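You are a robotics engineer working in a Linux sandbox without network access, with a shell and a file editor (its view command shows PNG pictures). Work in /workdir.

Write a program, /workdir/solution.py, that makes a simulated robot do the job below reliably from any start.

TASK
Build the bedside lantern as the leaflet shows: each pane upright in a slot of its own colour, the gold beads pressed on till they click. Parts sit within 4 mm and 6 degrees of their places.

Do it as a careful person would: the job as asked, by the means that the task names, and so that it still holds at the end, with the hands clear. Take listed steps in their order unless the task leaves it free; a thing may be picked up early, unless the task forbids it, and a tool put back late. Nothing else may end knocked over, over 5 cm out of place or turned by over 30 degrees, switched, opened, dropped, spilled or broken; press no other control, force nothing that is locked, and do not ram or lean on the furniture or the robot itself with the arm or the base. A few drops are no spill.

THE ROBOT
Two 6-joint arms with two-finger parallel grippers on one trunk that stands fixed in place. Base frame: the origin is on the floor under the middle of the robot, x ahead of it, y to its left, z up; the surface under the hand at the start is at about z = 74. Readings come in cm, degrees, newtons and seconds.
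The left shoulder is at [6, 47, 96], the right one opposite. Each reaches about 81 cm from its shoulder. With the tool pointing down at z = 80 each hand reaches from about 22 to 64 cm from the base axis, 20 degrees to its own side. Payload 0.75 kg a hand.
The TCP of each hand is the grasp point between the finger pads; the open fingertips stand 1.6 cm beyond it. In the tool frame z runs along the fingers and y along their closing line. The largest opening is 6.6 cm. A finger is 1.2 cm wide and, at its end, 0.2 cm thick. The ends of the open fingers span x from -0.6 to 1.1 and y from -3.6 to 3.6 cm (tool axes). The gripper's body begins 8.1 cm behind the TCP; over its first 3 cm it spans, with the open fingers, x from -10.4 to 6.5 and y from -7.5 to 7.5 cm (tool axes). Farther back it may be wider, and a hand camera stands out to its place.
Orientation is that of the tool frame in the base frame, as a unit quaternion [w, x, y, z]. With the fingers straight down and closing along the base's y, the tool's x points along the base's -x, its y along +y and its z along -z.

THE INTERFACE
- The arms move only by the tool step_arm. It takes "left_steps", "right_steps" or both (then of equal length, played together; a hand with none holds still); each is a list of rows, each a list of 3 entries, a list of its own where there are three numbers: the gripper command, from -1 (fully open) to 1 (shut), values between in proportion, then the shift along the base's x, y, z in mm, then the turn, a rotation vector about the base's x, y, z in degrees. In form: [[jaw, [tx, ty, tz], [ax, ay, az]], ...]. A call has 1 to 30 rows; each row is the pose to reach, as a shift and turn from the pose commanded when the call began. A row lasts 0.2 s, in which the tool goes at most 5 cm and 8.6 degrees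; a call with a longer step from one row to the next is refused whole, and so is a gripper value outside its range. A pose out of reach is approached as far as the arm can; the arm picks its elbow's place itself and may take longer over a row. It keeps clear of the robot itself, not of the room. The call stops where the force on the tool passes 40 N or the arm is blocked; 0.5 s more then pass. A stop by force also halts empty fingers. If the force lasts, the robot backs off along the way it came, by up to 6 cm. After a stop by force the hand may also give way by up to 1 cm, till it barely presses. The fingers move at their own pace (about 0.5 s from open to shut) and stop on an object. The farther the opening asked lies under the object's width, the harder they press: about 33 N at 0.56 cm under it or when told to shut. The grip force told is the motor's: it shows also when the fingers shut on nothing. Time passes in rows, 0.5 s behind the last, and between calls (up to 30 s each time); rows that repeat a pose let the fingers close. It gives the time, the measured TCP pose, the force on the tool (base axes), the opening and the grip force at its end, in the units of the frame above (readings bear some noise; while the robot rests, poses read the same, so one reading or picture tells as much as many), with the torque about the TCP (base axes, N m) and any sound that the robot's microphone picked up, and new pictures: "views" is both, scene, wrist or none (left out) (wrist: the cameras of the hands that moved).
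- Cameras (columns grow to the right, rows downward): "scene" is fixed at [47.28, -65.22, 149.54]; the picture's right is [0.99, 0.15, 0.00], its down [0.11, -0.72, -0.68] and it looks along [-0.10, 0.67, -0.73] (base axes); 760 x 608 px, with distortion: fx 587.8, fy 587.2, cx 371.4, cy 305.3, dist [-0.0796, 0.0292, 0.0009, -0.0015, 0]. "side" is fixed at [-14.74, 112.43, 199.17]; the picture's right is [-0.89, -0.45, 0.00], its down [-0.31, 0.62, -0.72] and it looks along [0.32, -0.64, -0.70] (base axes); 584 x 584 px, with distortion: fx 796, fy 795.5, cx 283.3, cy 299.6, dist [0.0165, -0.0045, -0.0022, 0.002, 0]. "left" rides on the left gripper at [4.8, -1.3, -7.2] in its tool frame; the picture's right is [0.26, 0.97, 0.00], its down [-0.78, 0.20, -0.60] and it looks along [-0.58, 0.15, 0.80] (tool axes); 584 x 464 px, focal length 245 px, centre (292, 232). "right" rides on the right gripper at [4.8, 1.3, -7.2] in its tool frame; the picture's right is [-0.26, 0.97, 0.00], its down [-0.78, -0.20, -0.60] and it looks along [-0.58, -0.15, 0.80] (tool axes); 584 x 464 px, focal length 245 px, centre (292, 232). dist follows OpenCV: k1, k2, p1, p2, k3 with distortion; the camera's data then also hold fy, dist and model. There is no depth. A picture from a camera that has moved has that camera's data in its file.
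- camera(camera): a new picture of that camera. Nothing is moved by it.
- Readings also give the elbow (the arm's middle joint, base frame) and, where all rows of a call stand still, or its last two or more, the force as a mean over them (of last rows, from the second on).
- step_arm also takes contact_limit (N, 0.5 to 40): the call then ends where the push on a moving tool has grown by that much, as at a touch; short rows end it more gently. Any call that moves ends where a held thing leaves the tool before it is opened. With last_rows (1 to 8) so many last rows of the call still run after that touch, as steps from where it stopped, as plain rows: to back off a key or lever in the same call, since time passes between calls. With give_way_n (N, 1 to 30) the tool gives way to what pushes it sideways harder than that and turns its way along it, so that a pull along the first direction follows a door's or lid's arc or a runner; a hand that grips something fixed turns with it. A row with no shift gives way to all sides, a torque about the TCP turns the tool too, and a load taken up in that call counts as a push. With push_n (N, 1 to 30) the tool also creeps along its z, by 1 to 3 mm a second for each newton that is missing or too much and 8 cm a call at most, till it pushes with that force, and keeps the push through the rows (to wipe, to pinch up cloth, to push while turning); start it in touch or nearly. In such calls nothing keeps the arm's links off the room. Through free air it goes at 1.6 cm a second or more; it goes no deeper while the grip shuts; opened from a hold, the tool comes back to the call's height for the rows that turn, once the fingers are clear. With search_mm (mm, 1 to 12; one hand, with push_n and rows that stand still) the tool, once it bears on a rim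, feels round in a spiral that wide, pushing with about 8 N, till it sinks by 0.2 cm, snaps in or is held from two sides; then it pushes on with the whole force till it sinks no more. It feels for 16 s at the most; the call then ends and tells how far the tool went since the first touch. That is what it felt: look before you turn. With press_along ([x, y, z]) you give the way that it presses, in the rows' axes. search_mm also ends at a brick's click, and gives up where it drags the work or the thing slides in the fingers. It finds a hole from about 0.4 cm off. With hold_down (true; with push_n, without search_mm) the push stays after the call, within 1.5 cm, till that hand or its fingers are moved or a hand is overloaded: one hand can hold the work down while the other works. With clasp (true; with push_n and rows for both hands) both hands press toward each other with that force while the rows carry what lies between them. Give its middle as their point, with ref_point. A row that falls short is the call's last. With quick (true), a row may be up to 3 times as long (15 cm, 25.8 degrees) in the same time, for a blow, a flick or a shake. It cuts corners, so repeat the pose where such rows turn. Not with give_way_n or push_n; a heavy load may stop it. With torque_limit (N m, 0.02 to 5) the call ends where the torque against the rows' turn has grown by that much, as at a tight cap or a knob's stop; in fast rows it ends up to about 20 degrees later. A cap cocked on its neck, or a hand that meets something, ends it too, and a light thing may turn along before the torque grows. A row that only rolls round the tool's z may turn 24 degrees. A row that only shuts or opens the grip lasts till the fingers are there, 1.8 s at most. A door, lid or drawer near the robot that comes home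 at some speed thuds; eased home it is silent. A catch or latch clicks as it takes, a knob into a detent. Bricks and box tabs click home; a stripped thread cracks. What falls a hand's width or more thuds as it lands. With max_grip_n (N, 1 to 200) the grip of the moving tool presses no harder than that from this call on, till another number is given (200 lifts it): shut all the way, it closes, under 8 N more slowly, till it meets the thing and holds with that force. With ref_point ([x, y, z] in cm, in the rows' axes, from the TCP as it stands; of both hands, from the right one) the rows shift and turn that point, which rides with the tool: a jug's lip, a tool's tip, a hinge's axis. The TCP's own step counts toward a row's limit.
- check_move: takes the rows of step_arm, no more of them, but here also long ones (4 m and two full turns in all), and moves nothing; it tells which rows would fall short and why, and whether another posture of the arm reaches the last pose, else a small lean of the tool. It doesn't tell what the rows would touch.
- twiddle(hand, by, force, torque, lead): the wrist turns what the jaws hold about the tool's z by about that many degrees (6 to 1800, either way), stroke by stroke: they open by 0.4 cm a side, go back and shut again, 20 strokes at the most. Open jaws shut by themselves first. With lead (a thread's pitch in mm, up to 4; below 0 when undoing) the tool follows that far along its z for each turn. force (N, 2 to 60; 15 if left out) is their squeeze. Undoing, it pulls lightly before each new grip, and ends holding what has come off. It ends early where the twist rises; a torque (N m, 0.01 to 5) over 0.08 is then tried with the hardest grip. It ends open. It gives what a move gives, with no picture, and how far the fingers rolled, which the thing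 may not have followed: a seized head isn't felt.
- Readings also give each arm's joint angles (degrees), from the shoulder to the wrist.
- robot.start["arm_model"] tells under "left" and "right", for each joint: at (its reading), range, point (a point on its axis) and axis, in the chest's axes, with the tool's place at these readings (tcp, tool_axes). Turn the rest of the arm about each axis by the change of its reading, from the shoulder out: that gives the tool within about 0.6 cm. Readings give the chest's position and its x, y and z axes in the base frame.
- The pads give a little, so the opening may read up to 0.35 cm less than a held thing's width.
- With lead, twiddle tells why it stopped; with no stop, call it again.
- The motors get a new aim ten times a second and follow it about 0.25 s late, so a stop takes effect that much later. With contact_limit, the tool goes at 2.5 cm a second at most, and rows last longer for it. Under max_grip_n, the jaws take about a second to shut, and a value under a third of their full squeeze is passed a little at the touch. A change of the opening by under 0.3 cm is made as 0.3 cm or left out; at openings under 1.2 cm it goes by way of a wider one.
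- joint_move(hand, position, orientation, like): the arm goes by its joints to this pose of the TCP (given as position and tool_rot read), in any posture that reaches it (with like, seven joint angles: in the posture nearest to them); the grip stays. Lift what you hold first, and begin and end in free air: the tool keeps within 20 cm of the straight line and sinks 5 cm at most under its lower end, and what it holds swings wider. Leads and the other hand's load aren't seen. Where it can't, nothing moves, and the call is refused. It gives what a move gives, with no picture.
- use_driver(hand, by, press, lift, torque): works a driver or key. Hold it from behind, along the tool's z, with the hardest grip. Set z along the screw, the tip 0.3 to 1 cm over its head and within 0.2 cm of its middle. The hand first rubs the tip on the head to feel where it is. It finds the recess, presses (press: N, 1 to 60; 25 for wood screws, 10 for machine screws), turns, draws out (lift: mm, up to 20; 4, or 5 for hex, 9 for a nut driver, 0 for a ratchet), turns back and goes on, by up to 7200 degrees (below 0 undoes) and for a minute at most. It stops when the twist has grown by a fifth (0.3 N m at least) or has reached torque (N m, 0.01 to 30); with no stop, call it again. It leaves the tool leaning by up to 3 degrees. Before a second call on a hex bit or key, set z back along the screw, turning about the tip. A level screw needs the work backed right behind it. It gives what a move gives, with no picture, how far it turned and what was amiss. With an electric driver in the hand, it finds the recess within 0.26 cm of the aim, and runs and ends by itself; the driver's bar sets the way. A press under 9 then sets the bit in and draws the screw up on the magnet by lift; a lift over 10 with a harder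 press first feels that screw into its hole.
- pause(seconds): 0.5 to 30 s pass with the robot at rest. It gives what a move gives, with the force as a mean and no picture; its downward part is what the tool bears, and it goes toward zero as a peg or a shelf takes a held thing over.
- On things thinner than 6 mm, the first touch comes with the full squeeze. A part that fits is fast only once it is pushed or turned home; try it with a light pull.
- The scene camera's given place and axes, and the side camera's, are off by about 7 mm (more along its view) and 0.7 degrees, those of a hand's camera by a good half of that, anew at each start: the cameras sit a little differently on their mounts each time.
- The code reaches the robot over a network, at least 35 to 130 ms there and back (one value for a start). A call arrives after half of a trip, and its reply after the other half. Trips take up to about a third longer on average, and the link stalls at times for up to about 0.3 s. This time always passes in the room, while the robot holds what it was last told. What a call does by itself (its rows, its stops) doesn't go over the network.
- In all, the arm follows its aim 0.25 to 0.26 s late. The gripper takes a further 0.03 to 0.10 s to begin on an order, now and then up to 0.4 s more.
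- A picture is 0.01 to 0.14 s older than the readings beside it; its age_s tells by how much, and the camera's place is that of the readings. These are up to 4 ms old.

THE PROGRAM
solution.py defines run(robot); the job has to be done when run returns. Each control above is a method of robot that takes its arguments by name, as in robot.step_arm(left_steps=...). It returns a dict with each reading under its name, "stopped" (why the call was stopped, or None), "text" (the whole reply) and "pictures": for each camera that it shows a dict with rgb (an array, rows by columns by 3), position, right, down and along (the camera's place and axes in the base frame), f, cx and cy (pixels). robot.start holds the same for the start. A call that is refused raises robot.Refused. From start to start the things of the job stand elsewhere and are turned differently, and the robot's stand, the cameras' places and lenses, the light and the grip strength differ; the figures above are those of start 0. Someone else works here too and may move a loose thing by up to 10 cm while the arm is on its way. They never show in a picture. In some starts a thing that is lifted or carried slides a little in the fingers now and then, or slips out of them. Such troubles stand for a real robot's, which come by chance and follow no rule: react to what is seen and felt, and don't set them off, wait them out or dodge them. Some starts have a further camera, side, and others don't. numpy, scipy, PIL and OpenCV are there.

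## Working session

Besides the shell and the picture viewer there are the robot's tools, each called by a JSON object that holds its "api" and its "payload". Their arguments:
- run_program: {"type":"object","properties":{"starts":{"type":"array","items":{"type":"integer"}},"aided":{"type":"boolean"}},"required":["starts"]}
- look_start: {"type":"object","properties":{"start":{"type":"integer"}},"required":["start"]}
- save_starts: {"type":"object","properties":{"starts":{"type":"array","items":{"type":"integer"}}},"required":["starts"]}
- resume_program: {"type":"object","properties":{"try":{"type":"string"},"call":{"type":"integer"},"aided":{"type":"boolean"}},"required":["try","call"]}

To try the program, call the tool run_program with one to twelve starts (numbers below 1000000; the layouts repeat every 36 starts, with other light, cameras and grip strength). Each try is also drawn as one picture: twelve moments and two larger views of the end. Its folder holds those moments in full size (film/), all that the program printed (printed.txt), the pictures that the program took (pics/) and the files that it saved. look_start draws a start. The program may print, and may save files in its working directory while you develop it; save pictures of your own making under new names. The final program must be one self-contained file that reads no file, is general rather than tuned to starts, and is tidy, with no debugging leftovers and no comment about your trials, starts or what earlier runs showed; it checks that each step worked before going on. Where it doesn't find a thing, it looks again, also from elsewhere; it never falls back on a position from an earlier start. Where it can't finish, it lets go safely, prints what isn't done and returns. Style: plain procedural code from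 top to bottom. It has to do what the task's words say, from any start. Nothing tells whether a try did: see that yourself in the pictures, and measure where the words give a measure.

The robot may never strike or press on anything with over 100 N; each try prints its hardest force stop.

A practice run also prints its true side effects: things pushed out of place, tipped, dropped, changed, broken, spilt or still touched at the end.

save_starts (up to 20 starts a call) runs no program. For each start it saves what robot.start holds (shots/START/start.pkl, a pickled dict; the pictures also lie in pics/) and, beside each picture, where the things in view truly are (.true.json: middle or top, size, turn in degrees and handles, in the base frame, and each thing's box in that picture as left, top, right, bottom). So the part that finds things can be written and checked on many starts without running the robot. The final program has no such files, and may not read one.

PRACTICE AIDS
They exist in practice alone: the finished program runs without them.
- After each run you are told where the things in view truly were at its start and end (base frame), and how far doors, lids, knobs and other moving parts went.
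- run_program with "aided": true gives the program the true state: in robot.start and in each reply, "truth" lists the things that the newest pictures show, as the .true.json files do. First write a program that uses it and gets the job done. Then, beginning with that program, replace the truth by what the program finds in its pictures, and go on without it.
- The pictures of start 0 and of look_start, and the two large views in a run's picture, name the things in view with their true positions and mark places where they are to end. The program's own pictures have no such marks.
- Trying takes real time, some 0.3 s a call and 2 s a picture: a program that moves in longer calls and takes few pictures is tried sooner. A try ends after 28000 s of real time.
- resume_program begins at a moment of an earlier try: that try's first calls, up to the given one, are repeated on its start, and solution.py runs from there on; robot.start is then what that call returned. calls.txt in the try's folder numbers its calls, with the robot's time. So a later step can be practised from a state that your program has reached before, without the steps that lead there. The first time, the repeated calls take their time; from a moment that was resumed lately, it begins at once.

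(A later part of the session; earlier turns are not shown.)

```bash
cd /workdir && cat src/h_plan.py
```

```text
# ---------------------------------------------------------------- keeping clear of things

CELL, MAP_CORNER, MAP_CELLS = 0.25, np.array([0.0, -75.0]), (400, 600)
BARE, FINGERTIP, FINGER_BACK, BODY, TRAVEL = range(5)
MARGINS = ((0, 0), (0.25, 0.1), (0.5, 0.4), (1.25, 1.0), (2.0, 1.5))  # sideways and upward, for each of the above


def skin(points, spacing):
    """Points spread over the hull of the given ones."""
    n = int(2 * np.ptp(points, axis=0).max() / spacing) + 2
    shares = np.array([(i, j, n - i - j) for i in range(n + 1) for j in range(n + 1 - i)]) / n
    dense = np.vstack([points, *(shares @ points[ConvexHull(points).simplices])])
    return dense[np.unique(np.round(dense / spacing), axis=0, return_index=True)[1]]


FINGER_SKIN = np.vstack([FINGER[:4], skin(FINGER, 0.9)])
GRIPPER_SKIN = np.vstack([skin(box(*b), 1.6) for b in GRIPPER_BOXES])
LINK_SKIN = skin(LINK_SHAPE["points"], 3.5)
SKIN_MARGINS = np.r_[np.tile(np.where(FINGER_SKIN[:, 2] > -1.2, FINGERTIP, FINGER_BACK), 2),
                     np.full(len(GRIPPER_SKIN), BODY), np.full(2 * len(LINK_SKIN), TRAVEL)]
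PART_SKINS = {kind: skin(KINDS[kind]["shape"]["points"], 1.2) for kind in KINDS if kind != "board"}


def height_maps(world, without=(), extra=()):
    """The height of the top of whatever stands on the table, once for each margin; the plinth is never left out."""
    bodies = [(kind_of(world, name)["shape"], placed(world, name)) for name in things(world)
              if (name == "plinth" or name not in without) and world["frames"][name]["parent"] not in HANDS]
    tops = np.full(MAP_CELLS, TABLE_HEIGHT - 2)
    for body, T in [*bodies, *extra, (ROBOT_DECK, np.eye(4))]:
        for piece in body["solids"]:
            points, planes = apply(T, piece["points"]), piece["planes"] @ inverse(T)
            corners = (points[:, :2] - MAP_CORNER) / CELL
            low, high = (np.clip(bound, 0, MAP_CELLS).astype(int) for bound in (corners.min(0), corners.max(0) + 2))
            inside = np.zeros(np.maximum(high - low, 1), np.uint8)
            cv2.fillConvexPoly(inside, cv2.convexHull((16 * (corners - low)[:, ::-1]).astype(np.int32)), 1, shift=4)
            cells, planes = np.argwhere(inside[:high[0] - low[0], :high[1] - low[1]]) + low, planes[planes[:, 2] > 0.5]
            heights = -((cells * CELL + MAP_CORNER) @ planes[:, :2].T + planes[:, 3]) / planes[:, 2]
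            tops[tuple(cells.T)] = np.maximum(tops[tuple(cells.T)], heights.min(1, initial=points[:, 2].max()))
    discs = [cv2.getStructuringElement(cv2.MORPH_ELLIPSE, (2 * round(aside / CELL) + 1,) * 2) for aside, _ in MARGINS]
    return np.array([cv2.dilate(tops.astype(np.float32), disc) + above for disc, (_, above) in zip(discs, MARGINS)])


def intrusion(maps, margins, points):
    """How far each point would have to rise to keep its margin."""
    cells = np.clip(np.round((points[..., :2] - MAP_CORNER) / CELL).astype(int), 0, np.array(MAP_CELLS) - 1)
    return maps[margins, cells[..., 0], cells[..., 1]] - points[..., 2]


def arm_points(world, hand, joints, gap):
    """Points on the fingers, the gripper and the links, in the order of SKIN_MARGINS."""
    frames = arm_frames(world, hand, joints)
    half = np.asarray(gap) / 2
    return np.concatenate([apply(frames[6] @ shift(0, half), FINGER_SKIN),
                           apply(frames[6] @ shift(0, -half), FINGER_SKIN * (1, -1, 1)), apply(frames[6], GRIPPER_SKIN),
                           apply(frames[1], LINK_SKIN), apply(frames[2], LINK_SKIN)], axis=-2)


def loaded_points(world, hand, joints, gap=None):
    """Points on the arm and on what it holds."""
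    points, name = arm_points(world, hand, joints, gap or world[hand]["gap"]), world[hand]["holds"]
    if name is None:
        return points
    held = arm_frames(world, hand, joints)[6] @ inverse(placed(world, hand)) @ placed(world, name)
    return np.concatenate([points, apply(held, PART_SKINS[world["frames"][name]["kind"]])], axis=-2)


def clearance(points, others):
    """For each set of points, how near it comes to the other points, up to 5."""
    return np.minimum(cKDTree(others.reshape(-1, 3)).query(points, distance_upper_bound=5)[0].min(-1), 5)


def strain(joints):
    """A cost for postures in which the arm is stretched or its wrist is straight or twisted far."""
    waist, shoulder, elbow, roll, wrist, spin = np.moveaxis(joints, -1, 0)
    excess = [(54 - elbow) / 16, (30 - wrist) / 15, (wrist - 100) / 20, np.abs(roll) / 110, (np.abs(spin) - 110) / 50]
    return np.sum(np.maximum(excess, 0) ** 2, axis=0)


# ---------------------------------------------------------------- ways to grip a part, and where they are possible

def grip_set(period, height, width, azimuths, tilts, reach=1.0, cost=0.0):
    """Tool poses in a part's frame; each grip lists the poses that the part's symmetry makes alike.

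    A tilt is the angle of the fingers to the part's axis; reach says how near to their tips they hold it.
    """
    return [{"tools": shift(0, 0, height) @ turn("z", azimuth + np.arange(0, 360, period)) @ turn("y", -tilt)
             @ FINGERS_DOWN @ shift(-0.3, 0, -reach), "width": width, "point": np.array([0, 0, height]),
             "opening": min(width + 1.8, WIDEST), "cost": cost + (0.25 if tilt < 0 else 0) + ((abs(tilt) - 35) / 60) ** 2}
            for azimuth in azimuths for tilt in tilts]


TILTS = (-60, -45, -30, -15, 0, 15, 30, 45, 52, 60, 68)
STEEP = (-120, -90, -75, 75, 90, 105, 120, 135)
END_TO_END = {"tools": turn("z", np.arange(0, 360, 15)) @ shift(0, 0, BEAD_LENGTH / 2) @ turn("x", 90) @ shift(-0.3, 0, -1.25),
              "width": BEAD_LENGTH, "point": np.array([0, 0, BEAD_LENGTH / 2]), "opening": BEAD_LENGTH + 1.6, "cost": 0.3}
PANE_GRIPS = grip_set(180, 10.3, 0.52, [90], TILTS) + grip_set(180, 10.6, 5.63, [0], TILTS, cost=0.3)
for tilt, reach in ((60, 1.82), (75, 1.67), (90, 1.54), (105, 1.67)):  # by the very tips, as for a pane that lies flat
    PANE_GRIPS += grip_set(180, 10.0, 5.63, [0], [tilt], reach, cost=2.0)
GRIPS = {
    "candle": grip_set(15, 3.8, 3.79, [0], TILTS + STEEP),
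    "plinth": [{**grip, "tools": corner @ grip["tools"], "point": apply(corner, grip["point"])}
               for corner in CORNERS for grip in grip_set(15, 3.2, 1.87, [0], (0, 15, 30, 45))],
    "post": grip_set(15, 12.95, 0.67, [0], TILTS + STEEP),
    "roof": grip_set(60, 4.4, 2.17, [0, 15, 30, 45], TILTS[1:]),
    "bead": grip_set(15, 1.2, 1.75, [0], TILTS + STEEP, reach=1.25) + [END_TO_END, {**END_TO_END, "tools": END_TO_END["tools"] @ shift(0.6, 0) @ turn("z", 180)}],
    **{colour + " pane": PANE_GRIPS for colour in FRAME}}


def stances(world, maps, hand, kind, T, tools, opening, entry=(0, 0, 0)):
    """Rates tool poses (given in the frame T of a part at rest) that are reached and left straight from above.

    Returns their costs (infinite where impossible) and how far the hand must rise from each to travel with the part.
    """
    cost, rise = np.full(len(tools), np.inf), np.zeros(len(tools))
    joints = joints_for(world, hand, T @ tools)
    k = np.flatnonzero(within_limits(joints))
    points = arm_points(world, hand, joints[k], np.broadcast_to(opening, len(tools))[k])
    free = intrusion(maps, np.maximum(SKIN_MARGINS - 2, BARE), points).max(-1) < 0
    k, points = k[free], points[free]
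    crowded = 8 * np.mean(intrusion(maps, np.minimum(SKIN_MARGINS + 1, TRAVEL), points) > 0, axis=-1)
    for margins, toll in ((SKIN_MARGINS, 1.5), (np.maximum(SKIN_MARGINS - 1, FINGERTIP), 15)):
        crowded += toll * (intrusion(maps, margins, points).max(-1) > 0)
    load = intrusion(maps, TRAVEL, apply(T, PART_SKINS[kind]) + entry).max()
    rise[k] = np.maximum(intrusion(maps, TRAVEL, points + entry).max(-1), max(load, 3.5)) + 0.5
    above = joints_for(world, hand, shift(entry + rise[k, None] * UP) @ T @ tools[k])
    smooth = within_limits(above) & (np.abs(above - joints[k]).max(-1) < 60)
    slanted = ((T @ tools[k])[:, 2, 1] / 0.3) ** 2
    cost[k] = np.where(smooth, strain(joints[k]) + 0.3 * strain(above) + crowded + slanted, np.inf)
    return cost, rise


def grip_costs(world, maps, kind, T, entry=(0, 0, 0)):
    """For each hand and each grip of a kind of part, the cost of the best stance when the part has this pose."""
    grips = GRIPS[kind]
    tools = np.concatenate([grip["tools"] for grip in grips])
    openings = np.repeat([grip["opening"] for grip in grips], len(grips[0]["tools"]))
    costs = np.array([stances(world, maps, hand, kind, T, tools, openings, entry)[0] for hand in HANDS])
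    return costs.reshape(2, len(grips), -1).min(2) + [grip["cost"] / 2 for grip in grips]


# ---------------------------------------------------------------- seats: the places where parts are put

def seat(parent, T, depth=0.0, slack=0.3, entry=(0, 0, 0), toll=3.0):
    """depth: how far a part goes in; slack: how well to aim; entry: the side to come from; toll: the cost of a stay."""
    return {"parent": parent, "pose": T, "depth": depth, "slack": slack, "entry": np.array(entry, float), "toll": toll}


RING = seat("plinth", shift(0, 0, DECK), RING_RIM - DECK, 0.1)
SLOTS = [seat("plinth", T @ shift(0, 0, DECK), SOCKET_RIM - DECK, 0.1) for T in SIDES]
SOCKETS = [seat("plinth", T @ shift(0, 0, DECK), SOCKET_RIM - DECK, 0.12, 1.2 * T[:3, 0]) for T in CORNERS]
TOP = seat("plinth", shift(0, 0, DECK + SHOULDER_HEIGHT), POST_HEIGHT - SHOULDER_HEIGHT, 0.13)
PINS = [seat("plinth", TOP["pose"] @ T @ shift(0, 0, EAVES), TOP["depth"] - EAVES, 0.12) for T in CORNERS]
STANDS = {"post": [seat("board", T, 1.68, 0.12) for T in POST_STANDS],
          "pane": [seat("board", T, 1.2, 0.1) for T in PANE_STANDS]}
LANTERN = shape([solid(lathe([(9.75, 0), (9.75, DECK + POST_HEIGHT + 1)], 6), RED)])


def seat_pose(world, place):
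    return placed(world, place["parent"]) @ place["pose"]


def seat_entry(world, place):
    return placed(world, place["parent"])[:3, :3] @ place["entry"]


def seat_costs(world, maps, kind, place):
    return grip_costs(world, maps, kind, seat_pose(world, place), seat_entry(world, place))


def load_stances(world, maps, hand, place):
    """Rates the ways to put the held part in a place: costs, rises, and the turns of the part that they stand for."""
    name = world[hand]["holds"]
    turns = turn("z", np.arange(0, 360, kind_of(world, name)["period"]))
    tools = turns @ inverse(placed(world, name)) @ placed(world, hand)
    return *stances(world, maps, hand, world["frames"][name]["kind"], seat_pose(world, place), tools,
                    world[hand]["grip"]["opening"], seat_entry(world, place)), turns


def occupant(world, place):
    return next((name for name in things(world) if world["frames"][name]["seat"] is place), None)


def spare_places(world, maps, kind):
    """Places where a part may be put down on its way, to be taken again by another grip or the other hand."""
    holes = {"post": SOCKETS + STANDS["post"], "pane": SLOTS + STANDS["pane"]}
    places = [place for place in holes.get(kind.split()[-1], []) if occupant(world, place) is None]
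    board = placed(world, "board")
    spots = shift(*np.reshape(np.meshgrid(np.arange(-17.5, 10, 1.5), np.arange(-36, 37, 1.5)), (2, -1)))
    for rest in KINDS[kind]["rests"]:
        radius = np.linalg.norm(apply(rest, PART_SKINS[kind])[:, :2], axis=1).max()
        disc = np.vstack([lathe([(r, MARGINS[TRAVEL][1] + 0.3)], 16) for r in np.linspace(0, radius + 0.5, 6)])
        free = spots[intrusion(maps, TRAVEL, apply(board @ spots, disc)).max(-1) < 0]
        free = free[(free[:, 0, 3] > BOARD_X[0] + radius) & (np.abs(free[:, 1, 3]) > 12 * (kind == "bead"))]
        far = np.array([np.linalg.norm((board @ free)[:, :2, 3] - SHOULDER[hand][:2], axis=1) for hand in HANDS])
        for k in {*np.abs(far - 44).argmin(1), far.max(0).argmin()} if len(free) else ():
            if rest[2, 2] > 0.5:
                places.append(seat("board", free[k] @ rest))
            else:
                places += [seat("board", free[k] @ turn("z", yaw) @ rest, toll=6.0) for yaw in range(0, 360, 45)]
    return places


def next_leg(world, maps, kind, start, finish, spares, direct=True):
    """The first leg of the cheapest way from the start's grips to the finish's, by way of up to two spare places.

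    Returns the cost of the whole way, the hand, the grip, and the spare place where the leg ends, if any.
    """
    ends, rest = [finish], [0 if direct else np.inf]
    if spares:
        between = np.array([seat_costs(world, maps, kind, spare) for spare in spares])
        tolls = np.array([spare["toll"] for spare in spares])
        onward = tolls + (between + finish).min((1, 2))
        ends += list(between)
        rest += list(np.minimum(onward, tolls + ((between[:, None] + between).min((2, 3)) + onward).min(1)))
    costs = start + np.array(ends) + np.array(rest)[:, None, None]
    end, hand, grip = np.unravel_index(costs.argmin(), costs.shape)
    return costs.min(), HANDS[hand], GRIPS[kind][grip], ([None] + spares)[end]


# ---------------------------------------------------------------- paths and viewpoints

PARKED = {hand: np.array([side * -15.0, -18, 110, 0, 70, 0]) for hand, side in zip(HANDS, (1, -1))}


def is_parked(world, hand):
    return np.abs(world[hand]["joints"] - PARKED[hand]).max() < 5


def raised(world, hand, joints, height):
    """Joint angles with the tool at least this high, and drawn in as far as the arm's reach demands."""
    T = arm_frames(world, hand, joints)[6]
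    inward = unit((SHOULDER[hand] - T[:3, 3]) * (1, 1, 0)) * np.arange(20.0)[:, None]
    options = joints_for(world, hand, shift(inward + UP * max(height - T[2, 3], 0)) @ T)
    lifted = options[np.argmax(options[:, 2] > min(joints[2], 34) - 0.5)]
    return lifted if within_limits(lifted) and abs(lifted[3] - joints[3]) < 45 else np.r_[lifted[:3], joints[3:]]


def through(waypoints, pace=1.0):
    """Joint angles in short even steps from the first waypoint through the others."""
    steps = []
    for a, b in zip(waypoints, waypoints[1:]):
        fine = chain(np.linspace(a, b, 9))[6]
        moves = untwist(inverse(fine[:-1]) @ fine[1:]).reshape(8, 2, 3)
        count = max(8 * np.max(np.linalg.norm(moves, axis=2) / (3.0, 6.0)), np.abs(b - a).max() / 7) / pace
        if np.abs(b - a).max() > 0.01:
            steps += list(np.linspace(a, b, int(count) + 2)[1:])
    return np.array(steps or waypoints[-1:])


def ways(world, hand, goal):
    """Lists of waypoints worth trying: ever higher, straight or by the parking place, then with a step aside first."""
    start = world[hand]["joints"]
    for between in ([], [PARKED[hand]]):
        for height in (0, 86, 90, 95, 100, 106, 112, 118):
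            yield [start, *(raised(world, hand, joints, height) for joints in (start, *between, goal)), goal]
    for aside in start + world["random"].normal(size=(30, 6)) * (8, 8, 8, 4, 4, 0):
        if within_limits(aside):
            yield [start, aside, *(raised(world, hand, joints, 103) for joints in (aside, goal)), goal]


def route(world, maps, hand, goal, margin=TRAVEL):
    """Steps in joint angles that take the hand and its load to the goal, over things and past the other arm."""
    other, here = (loaded_points(world, arm, world[arm]["joints"]) for arm in (OTHER[hand], hand))
    excused, room = max(intrusion(maps, margin, here).max(), 0), min(clearance(here, other) - 0.3, 1.5 + 0.7 * margin)
    is_far = np.linalg.norm((chain(goal)[6] - world[hand]["read"])[:2, 3]) > 5
    for way in ways(world, hand, goal):
        first, across = through(way[:2]), through(way[1:-1])
        steps = np.vstack([first, across, through(way[-2:])])
        points, number = loaded_points(world, hand, steps), np.arange(len(steps)) - len(first)
        is_low = is_far and points[(number >= 0) & (number < len(across)), :, 2].min() < TABLE_HEIGHT + 8
        is_clear = np.all(intrusion(maps, margin, points).max(-1) < 0.3 + excused * (number < 0))
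        if is_clear and not is_low and clearance(points, other).min() > room:
            return steps
    return None


def viewpoints(world, maps, hand, target, wish):
    """Joint angles from which the hand's camera sees the target, and how far each is from the wish.

    The wish is (azimuth, elevation, distance, roll) of the line of sight; an azimuth may be given with alternatives.
    """
    views = np.reshape(np.meshgrid(np.arange(-180, 180, 15), (20, 32, 45, 58, 72), (15, 19, 24, 30, 37),
                                   (0, 60, -60, 150, -150)), (4, -1))
    mount = world["frames"][hand + " camera"]["pose"]
    along = mount[:3, :3] @ unit(np.array([0, -0.35, 1]))
    across = unit(np.cross((0, 1, 0), along))
    sight = pose(np.array([across, np.cross(along, across), along]).T, mount[:3, 3])
    tools = (shift(target) @ turn("z", views[0]) @ turn("y", views[1] - 90) @ FINGERS_DOWN @ turn("z", views[3])
             @ shift(0, 0, -views[2]) @ inverse(sight))
    joints = joints_for(world, hand, tools)
    cost = (np.min(wrap(views[0] - np.reshape(wish[0], (-1, 1))) ** 2, axis=0) / 35 ** 2 + ((views[1] - wish[1]) / 25) ** 2
            + ((views[2] - wish[2]) / 9) ** 2 + (wrap(views[3] - wish[3]) / 70) ** 2 + 0.5 * strain(joints))
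    k = np.flatnonzero(within_limits(joints) & (tools[:, 0, 3] > 22))
    k = k[np.argsort(cost[k])][:250]
    k = k[intrusion(maps, TRAVEL, loaded_points(world, hand, joints[k], WIDEST)).max(-1) < -0.5]
    return joints[k], cost[k]


def hidden_share(world, hand, joints, points, bodies):
    """The share of the points that the bodies would hide from the hand's camera."""
    eye = apply(arm_frames(world, hand, joints)[6], world["frames"][hand + " camera"]["pose"][:3, 3])
    return np.mean(cast(bodies, eye, unit(points - eye))[0] < np.linalg.norm(points - eye, axis=1) - 1.5)
```

```bash
cd /workdir && cat src/i_move.py src/j_skills.py
```

```text
# ---------------------------------------------------------------- moving and looking

def lead_for(joints, way):
    """How far the command must be ahead of soft joints that move this way (1, -1, or 0 at rest): friction and sag."""
    reach, lean = np.sin(np.radians([joints[1], joints[1] + joints[2] + joints[4]]))
    return way * np.array([0.11, 0.66 + 0.39 * reach, 0.4, 0.2, 0.16, 0.17]) - (0, 0.66 + reach, 0.48, 0, 0.3 * lean, 0)


def play(world, hand, commands, **options):
    """Runs commanded joint angles as rows and returns the last reply; a stop raises RuntimeError."""
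    arm = world[hand]
    commands = [*through([solve_joints(arm["command"]), commands[0]], 1.3)[:-1], *commands]
    for first in range(0, len(commands), 30):
        poses = chain(np.array(commands[first:first + 30]))[6]
        turns = Rotation.from_matrix(poses[:, :3, :3] @ arm["command"][:3, :3].T).as_rotvec(degrees=True)
        shifts = 10 * (poses[:, :3, 3] - arm["command"][:3, 3])
        rows = [[arm["jaw"], s.tolist(), t.tolist()] for s, t in zip(shifts, turns)]
        reply = world["robot"].step_arm(**{hand + "_steps": rows}, **options)
        take_readings(world, reply)
        arm["command"] = poses[-1]
        if arm["holds"] and any(sound in reply["text"] for sound in ("snap", "click")):
            world["frames"][arm["holds"]]["clicked"] = True
        DEBUG("play", hand, commands[first:first + 30], reply)
        if "commanded pose is now" in reply["text"]:
            arm["command"] = arm["read"]
        if reply["stopped"] or arm["command"] is arm["read"]:
            raise RuntimeError(reply["stopped"] or "a pose was out of reach")
    return reply


def follow(world, hand, steps):
    """Moves through joint angles, leading each joint by its sag and friction."""
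    before, commands = world[hand]["joints"], []
    lead = solve_joints(world[hand]["command"]) - before
    for joints in steps:
        push = np.clip((joints - before) / 0.1, -1, 1)
        lead = lead + np.abs(push) * (lead_for(joints, np.sign(push)) - lead)
        commands.append(joints + lead)
        before = joints
    return play(world, hand, commands)


def set_command(world, hand, joints):
    """A short move to an absolute pose, after which the program and the robot agree on what is commanded."""
    T = chain(joints + lead_for(joints, 0))[6]
    x, y, z, w = Rotation.from_matrix(T[:3, :3]).as_quat().tolist()
    take_readings(world, world["robot"].joint_move(hand=hand, position=(T[:3, 3] + SHOULDER[hand]).tolist(), orientation=[w, x, y, z]))
    world[hand]["command"] = T


def set_fingers(world, hand, gap):
    world[hand]["jaw"] = float(1 - 2 * gap / WIDEST)
    return play(world, hand, [solve_joints(world[hand]["command"])] * 2)


def glide(world, hand, T, pace=1.5):
    """Takes the tool in a straight line to a pose."""
    start = placed(world, hand)
    way = untwist(inverse(start) @ T)
    count = int(max(np.linalg.norm(way[:3]) / pace, np.linalg.norm(way[3:]) / 4)) + 2
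    steps = joints_for(world, hand, start @ twist(np.arange(1, count + 1)[:, None] / count * way))
    if np.any(steps[:, 2] < 16) or np.abs(np.diff(steps, axis=0, prepend=[world[hand]["joints"]])).max() > 40:
        raise RuntimeError("the straight way is out of reach")
    return follow(world, hand, steps)


def nudge(world, hand, point, by):
    """Shifts a point that rides with the hand by a small step, using only the three stiff joints."""
    arm = world[hand]
    slopes = motion(world, hand)[:, world["frames"][hand + " joints"]["slot"]][:, :3]
    change = np.r_[np.linalg.solve(slopes[:3] + np.radians(np.cross(slopes[3:].T, point).T), by), 0, 0, 0]
    lead, wanted = solve_joints(arm["command"]) - arm["joints"], lead_for(arm["joints"], 0.8 * np.sign(change))
    lead = np.where(change > 0.03, np.maximum(lead, wanted), np.where(change < -0.03, np.minimum(lead, wanted), lead))
    return play(world, hand, [arm["joints"] + lead + share * change for share in (0.5, 1, 1)])


def settle(world, hand, T, point, slack, tries=3):
    """Nudges until a point in the hand's frame is where the pose T would have it; returns the sideways miss."""
    for remaining in range(tries, -1, -1):
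        at = apply(placed(world, hand), point)
        miss = apply(T, point) - at
        DEBUG("settle", hand, miss)
        if remaining == 0 or np.linalg.norm(miss[:2]) < slack and abs(miss[2]) < 0.22:
            return np.linalg.norm(miss[:2])
        nudge(world, hand, at, miss)


def travel(world, hand, goal):
    """Takes the hand to joint angles in free air, parking the other hand if it is in the way."""
    maps = height_maps(world)
    for arm, margin in ((hand, TRAVEL), (OTHER[hand], TRAVEL), (hand, TRAVEL), (hand, BODY), (OTHER[hand], BODY),
                        (hand, BODY), (hand, FINGER_BACK)):
        aim = goal if arm == hand else PARKED[arm]
        steps = None if arm != hand and is_parked(world, arm) else route(world, maps, arm, aim, margin)
        if steps is not None:
            follow(world, arm, steps)
            if aim is PARKED[arm] or np.linalg.norm(world[arm]["read"][:3, 3] - chain(aim)[6][:3, 3]) > 0.7:
                set_command(world, arm, aim)
            if arm == hand:
                return
    raise RuntimeError("there is no free path")


def park(world, hand):
    if not is_parked(world, hand):
        travel(world, hand, PARKED[hand])


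def look(world, camera, unsure=()):
    """Takes a picture and corrects the model by it; a thing that keeps missing its place counts as lost."""
    view = prepare(world["robot"].camera(camera=camera)["pictures"][camera])
    view["camera"] = camera + " camera"
    DEBUG("look", view, unsure)
    fits = study(world, view, unsure)
    for name, fit in fits.items():
        frame = world["frames"][name]
        is_built = "plinth" in (name, frame["parent"])
        is_missed = fit[0] < 0.2 and fit[1] >= (60 if is_built else 25)
        if frame["parent"] == "plinth" and poor(fits.get("plinth")):
            continue
        frame["sightings"] += good(fit)
        frame["misses"] = 0 if good(fit) else frame["misses"] + is_missed
        if name == "plinth":
            if poor(fit) and fit[1] >= 60:
                follow_plinth(world, view)
        elif frame["parent"] in ("board", "plinth") and frame["misses"] > min(frame["sightings"], 2):
            print(f"The {frame['kind']} is not where it was.")
            frame["known"] = False
        elif frame["kind"] == "bead" and good(fit) and fit[1] > 24 and frame["seat"] is None and frame["evidence"] < 25:
            weigh_ends(world, view, name)
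    discover(world, view)
    DEBUG("looked", view, fits)
    return fits


def go_and_see(world, hand, target, wish, points=None, bodies=None, avoid=None):
    """Takes the hand to a viewpoint near the wish from which the points are seen; returns whether there is one."""
    maps, other = height_maps(world), OTHER[hand]
    joints, cost = viewpoints(world, maps, hand, target, wish)
    avoid = loaded_points(world, other, world[other]["joints"]) if avoid is None else avoid
    k = np.flatnonzero(clearance(loaded_points(world, hand, joints, WIDEST), avoid) > 4)[:40]
    if points is not None:
        cost[k] += [5 * hidden_share(world, hand, q, points, bodies) for q in joints[k]]
    for best in k[np.argsort(cost[k])][:6]:
        steps = route(world, maps, hand, joints[best])
        if steps is not None:
            follow(world, hand, steps)
            if world[hand]["jaw"] > -1 and world[hand]["holds"] is None:
                set_fingers(world, hand, WIDEST)
            return True
    return False


# board x, y (for the left hand; mirrored for the right), then azimuth, elevation, distance and roll of the line of sight
SURVEY = [(-6, 27, -15, 60, 37, 0), (-14, 34, 30, 70, 30, 60), (-2, 22, -60, 35, 30, 0), (-14, 12, -90, 70, 24, -60),
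          (2, 26, -30, 70, 30, 150), (-4, 0, -30, 55, 30, 0), (-12, 4, -50, 72, 30, -150), (0, 0, -50, 30, 24, 0)]


def survey_view(world, hand, x, y, azimuth, elevation, distance, roll):
    side = 1 if hand == "left" else -1
    if go_and_see(world, hand, apply(placed(world, "board"), (x, side * y, 2)), (side * azimuth, elevation, distance, side * roll)):
        look(world, hand)


def look_from_afar(world):
    for camera in ("scene", "side"):
        if camera + " camera" in world["frames"]:
            look(world, camera)


def survey(world):
    """Finds the kit, and learns the arms' and cameras' errors by seeing it from many postures."""
    for hand in HANDS:
        set_command(world, hand, raised(world, hand, world[hand]["joints"], 104))
    for hand in HANDS:
        follow(world, hand, through([world[hand]["joints"], PARKED[hand]]))
    view = prepare(world["robot"].camera(camera="scene")["pictures"]["scene"])
    view["camera"] = "scene camera"
    if lay_out(world, view) < 0.25:
        raise RuntimeError("the board with the kit is not to be seen")
    look_from_afar(world)
    for hand in HANDS:
        for wish in SURVEY:
            survey_view(world, hand, *wish)
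        park(world, hand)


def lost(world):
    return missing(world) + (["plinth"] if world["frames"]["plinth"]["misses"] else [])


def search(world):
    """Looks for lost things: from afar with the arms out of the way, then closely where they were, then everywhere."""
    if not lost(world):
        return
    for hand in HANDS:
        park(world, hand)
    look_from_afar(world)
    for name in lost(world):
        last = apply(placed(world, name), middle_of(world, name)) * (1, 1, 0) + (TABLE_HEIGHT + 2) * UP
        for hand in sorted(HANDS, key=lambda hand: np.linalg.norm(SHOULDER[hand] - last)):
            for swing, elevation in ((0, 72), (50, 45), (-50, 45)):
                wish = (heading(last - SHOULDER[hand]) + swing, elevation, 30, 0)
                if name in lost(world) and go_and_see(world, hand, last, wish):
                    look(world, hand)
            park(world, hand)
    for hand in HANDS:
        for wish in SURVEY:
            if lost(world):
                survey_view(world, hand, *wish)
        park(world, hand)


# ---------------------------------------------------------------- taking and placing

HOVER = 0.5
RELEASE = {"pane": 0.4, "bead": 0.6}  # lowering ends this high: a pane lands more squarely by itself, a bead has to be pressed
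STIFFNESS = np.array([300.0, 490, 360, 230, 230, 230])  # N cm for each degree between a joint and its command


def clear_the_line(world, hand, line):
    """Parks the other hand if it stands in the way of these tool poses; returns the points that this arm sweeps."""
    swept, other = loaded_points(world, hand, joints_for(world, hand, line), WIDEST), OTHER[hand]
    if clearance(swept, loaded_points(world, other, world[other]["joints"])).min() < 3.7:
        park(world, other)
    return swept


def lose(world, name):
    """Notes that a thing is no longer in the hand or at its place."""
    T = inverse(placed(world, "board")) @ placed(world, name)
    set_frame(world, name, "board", T, np.zeros(6), known=False, seat=None)
    for hand in HANDS:
        if world[hand]["holds"] == name:
            world[hand]["holds"] = None


def check_grip(world, hand):
    name, width = world[hand]["holds"], world[hand]["grip"]["width"]
    if not max(width - 0.6, 0.15) < world[hand]["gap"] < width + 0.5:
        lose(world, name)
        raise RuntimeError(f"the {world['frames'][name]['kind']} is not in the fingers")


def grasp(world, hand, name, grip):
    """Comes down on a part and grips it; returns how far the hand must rise before it can travel."""
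    kind, start = world["frames"][name]["kind"], placed(world, name)
    cost, rise = stances(world, height_maps(world, [name]), hand, kind, start, grip["tools"], grip["opening"])
    tool, rise = grip["tools"][cost.argmin()], max(rise[cost.argmin()], 5.0)
    line = shift(np.linspace(0, rise, 4)[:, None] * UP) @ start @ tool
    clear_the_line(world, hand, line)
    set_fingers(world, hand, grip["opening"])
    travel(world, hand, joints_for(world, hand, line[-1]))
    for height, leeway in ((4.0, 0.3), (0.0, 0.1)):
        glide(world, hand, shift(height * UP) @ placed(world, name) @ tool)
        allow_slip(world, name, leeway)
        fit = look(world, hand, [name]).get(name)
        if poor(fit) or name in missing(world):
            world["frames"][name]["known"] = False
            raise RuntimeError(f"the {kind} is not where it was")
        change = untwist(inverse(start) @ placed(world, name))
        if np.linalg.norm(change[:3]) > 0.8 or np.linalg.norm(change[3:]) > 15:
            raise RuntimeError(f"the {kind} lies otherwise than it seemed")
    settle(world, hand, placed(world, name) @ tool, apply(inverse(tool), grip["point"]), 0.12)
    set_fingers(world, hand, 0)
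    pads = placed(world, hand) @ shift(apply(inverse(tool), grip["point"]))
    ideal = placed(world, hand) @ inverse(tool)
    askew = untwist(inverse(pads) @ placed(world, name) @ inverse(ideal) @ pads) * (1, 0, 1, 0, 1, 0)
    held = inverse(placed(world, hand)) @ pads @ twist(askew) @ inverse(pads) @ ideal
    set_frame(world, name, hand, held, spread(0.04, 0.5), seat=None, fast=False, clicked=False)
    world[hand].update(holds=name, grip=grip, tried=[])
    check_grip(world, hand)
    return rise


def take(world, hand, name, grip):
    rise = grasp(world, hand, name, grip)
    glide(world, hand, shift(rise * UP) @ placed(world, hand))
    see_load(world, hand, 0.25)


def see_load(world, hand, slip):
    """Checks that the part is still held and measures how it sits in the fingers."""
    check_grip(world, hand)
    allow_slip(world, world[hand]["holds"], slip)
    return look(world, hand).get(world[hand]["holds"])


def foot(world, hand):
    """The foot of the held part, in the hand's frame."""
    return (inverse(placed(world, hand)) @ placed(world, world[hand]["holds"]))[:3, 3]


def tool_at(world, hand, height):
    """The tool's pose when the held part is this high over the place that it is bound for."""
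    arm = world[hand]
    seated = seat_pose(world, arm["place"]) @ arm["turn"]
    return shift(height * UP) @ seated @ inverse(placed(world, arm["holds"])) @ placed(world, hand)


def post_watcher(world, hand, swept):
    """Takes the other hand's camera to where it sees the held part go into its seat, across the fingers' plane."""
    name, place = world[hand]["holds"], world[hand]["place"]
    hover = tool_at(world, hand, place["depth"] + HOVER)
    points = seat_pose(world, place)[:3, 3] + (place["depth"] + HOVER + np.linspace(0, 2 * middle_of(world, name)[2], 5))[:, None] * UP
    bodies = [(kind_of(world, other)["shape"], placed(world, other)) for other in things(world) if other != name]
    wish = (heading(hover[:3, 1]) + np.array([0, 180]), 30, 17, 0)
    return go_and_see(world, OTHER[hand], points[1], wish, points, bodies + [(GRIPPER_SHAPE, hover)], swept)


def aim(world, hand, cameras):
    """Brings the held part's foot over the mouth of its seat, looking and correcting by turns."""
    place = world[hand]["place"]
    height = place["depth"] + HOVER
    glide(world, hand, tool_at(world, hand, height))
    for _ in range(3):
        settle(world, hand, tool_at(world, hand, height), foot(world, hand), place["slack"])
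        check_grip(world, hand)
        allow_slip(world, world[hand]["holds"], 0.02)
        for camera in cameras:
            look(world, camera)
        if settle(world, hand, tool_at(world, hand, height), foot(world, hand), place["slack"], 0) < 1.3 * place["slack"]:
            break


def lower(world, hand, end):
    """Lowers the part in steps until its foot is this high over its seat; returns whether it went that far."""
    depth, point = world[hand]["place"]["depth"], foot(world, hand)
    for height in np.linspace(max(depth - 0.1, end), end, int((depth - end) / 0.65) + 2):
        glide(world, hand, tool_at(world, hand, height), 0.4)
        miss = apply(placed(world, hand), point) - apply(tool_at(world, hand, height), point)
        DEBUG("lower", hand, height, miss)
        if miss[2] > 0.38 and height + miss[2] > max(end, 0.2) + 0.1:
            return False
    return True


def press(world, hand):
    """Presses straight down, harder and harder, until a click is heard."""
    glide(world, hand, tool_at(world, hand, 0.1), 0.3)
    start, point, force = solve_joints(world[hand]["command"]), foot(world, hand), 0
    slopes = motion(world, hand)[:, world["frames"][hand + " joints"]["slot"]]
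    lever = np.degrees(slopes[2] + np.radians(np.cross(slopes[3:].T, apply(placed(world, hand), point))[:, 2]))
    while not world["frames"][world[hand]["holds"]]["clicked"] and force < 30:
        force += 3
        play(world, hand, [start - force * lever / STIFFNESS] * 2)
        DEBUG("press", hand, force, apply(placed(world, hand), point) - apply(tool_at(world, hand, 0), point))
    play(world, hand, [start - 0.5 * force * lever / STIFFNESS, start])


def let_go(world, hand, rise, cameras, fast, plinth_slip=0.05):
    """Opens the fingers, takes the hand up, and checks that the part has stayed."""
    arm = world[hand]
    name, place = arm["holds"], arm["place"]
    set_fingers(world, hand, arm["grip"]["opening"])
    arm["holds"] = None
    set_frame(world, name, place["parent"], place["pose"] @ arm["turn"], spread((0.05, 0.08, 0.07), (1.0, 2.5, 0.5)),
              seat=place, fast=fast, shunned=0)
    allow_slip(world, "plinth", plinth_slip)
    glide(world, hand, shift(max(rise - place["depth"], 4) * UP) @ placed(world, hand))
    fits = [look(world, camera, [name]).get(name) for camera in cameras]
    DEBUG("put", name, place)
    if not any(map(good, fits)) and any(map(poor, fits)):
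        world["frames"][name]["known"] = False
        raise RuntimeError(f"the {world['frames'][name]['kind']} did not stay in its place")


def put(world, hand, place, final):
    """Carries the held part to a place, lowers it in under the eyes of both hands' cameras and lets go."""
    name = world[hand]["holds"]
    kind, depth, start = world["frames"][name]["kind"], place["depth"], seat_pose(world, place)
    cost, rise, turns = load_stances(world, height_maps(world), hand, place)
    world[hand].update(place=place, turn=turns[cost.argmin()])
    rise, entry = rise[cost.argmin()], seat_entry(world, place)
    line = shift(np.linspace(0, 1, 4)[:, None] * (entry + rise * UP)) @ tool_at(world, hand, 0)
    swept = clear_the_line(world, hand, line)
    travel(world, hand, joints_for(world, hand, line[-1]))
    cameras = [OTHER[hand], hand] if depth and post_watcher(world, hand, swept) else [hand]
    allow_slip(world, "plinth", 0.1)
    see_load(world, hand, 0.25)
    look(world, cameras[0])
    if "plinth" in lost(world) or np.linalg.norm((seat_pose(world, place) - start)[:3, 3]) > 1:
        raise RuntimeError("the plinth is not where it was")
    glide(world, hand, shift(0.4 * entry) @ tool_at(world, hand, depth + HOVER + 0.8))
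    for _ in range(4):
        aim(world, hand, cameras)
        if lower(world, hand, RELEASE.get(kind.split()[-1], -0.1) if depth else -0.1):
            if kind == "bead" and final:
                press(world, hand)
            return let_go(world, hand, rise, cameras, final)
        print(f"The {kind} met the rim; aiming again.")
        allow_slip(world, name, 0.15)
        allow_slip(world, "plinth", 0.05)
    glide(world, hand, shift(entry) @ tool_at(world, hand, rise))
    world["frames"][name]["evidence"] = 0
    raise RuntimeError(f"the {kind} does not go in")


def mend(world, hand, name, grip):
    """Takes hold of a part in its seat, and presses it again if it is a bead or lets it down upright if it is a pane."""
    frame = world["frames"][name]
    world[hand].update(place=frame["seat"], turn=inverse(frame["seat"]["pose"]) @ frame["pose"])
    rise = grasp(world, hand, name, grip)
    try:
        if frame["kind"] == "bead":
            press(world, hand)
        else:
            glide(world, hand, tool_at(world, hand, RELEASE["pane"]), 0.3)
            settle(world, hand, tool_at(world, hand, RELEASE["pane"]), np.zeros(3), 0.12)
    finally:
        let_go(world, hand, rise, [hand], True)


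def drag_plinth(world, hand, grip, by):
    """Slides the plinth over the board, holding it by a socket."""
    rise = grasp(world, hand, "plinth", grip)
    try:
        glide(world, hand, shift(by) @ placed(world, hand), 0.4)
    finally:
        world[hand].update(place=seat("board", inverse(placed(world, "board")) @ placed(world, "plinth")), turn=np.eye(4))
        let_go(world, hand, rise, [hand], False, 0.4)
```

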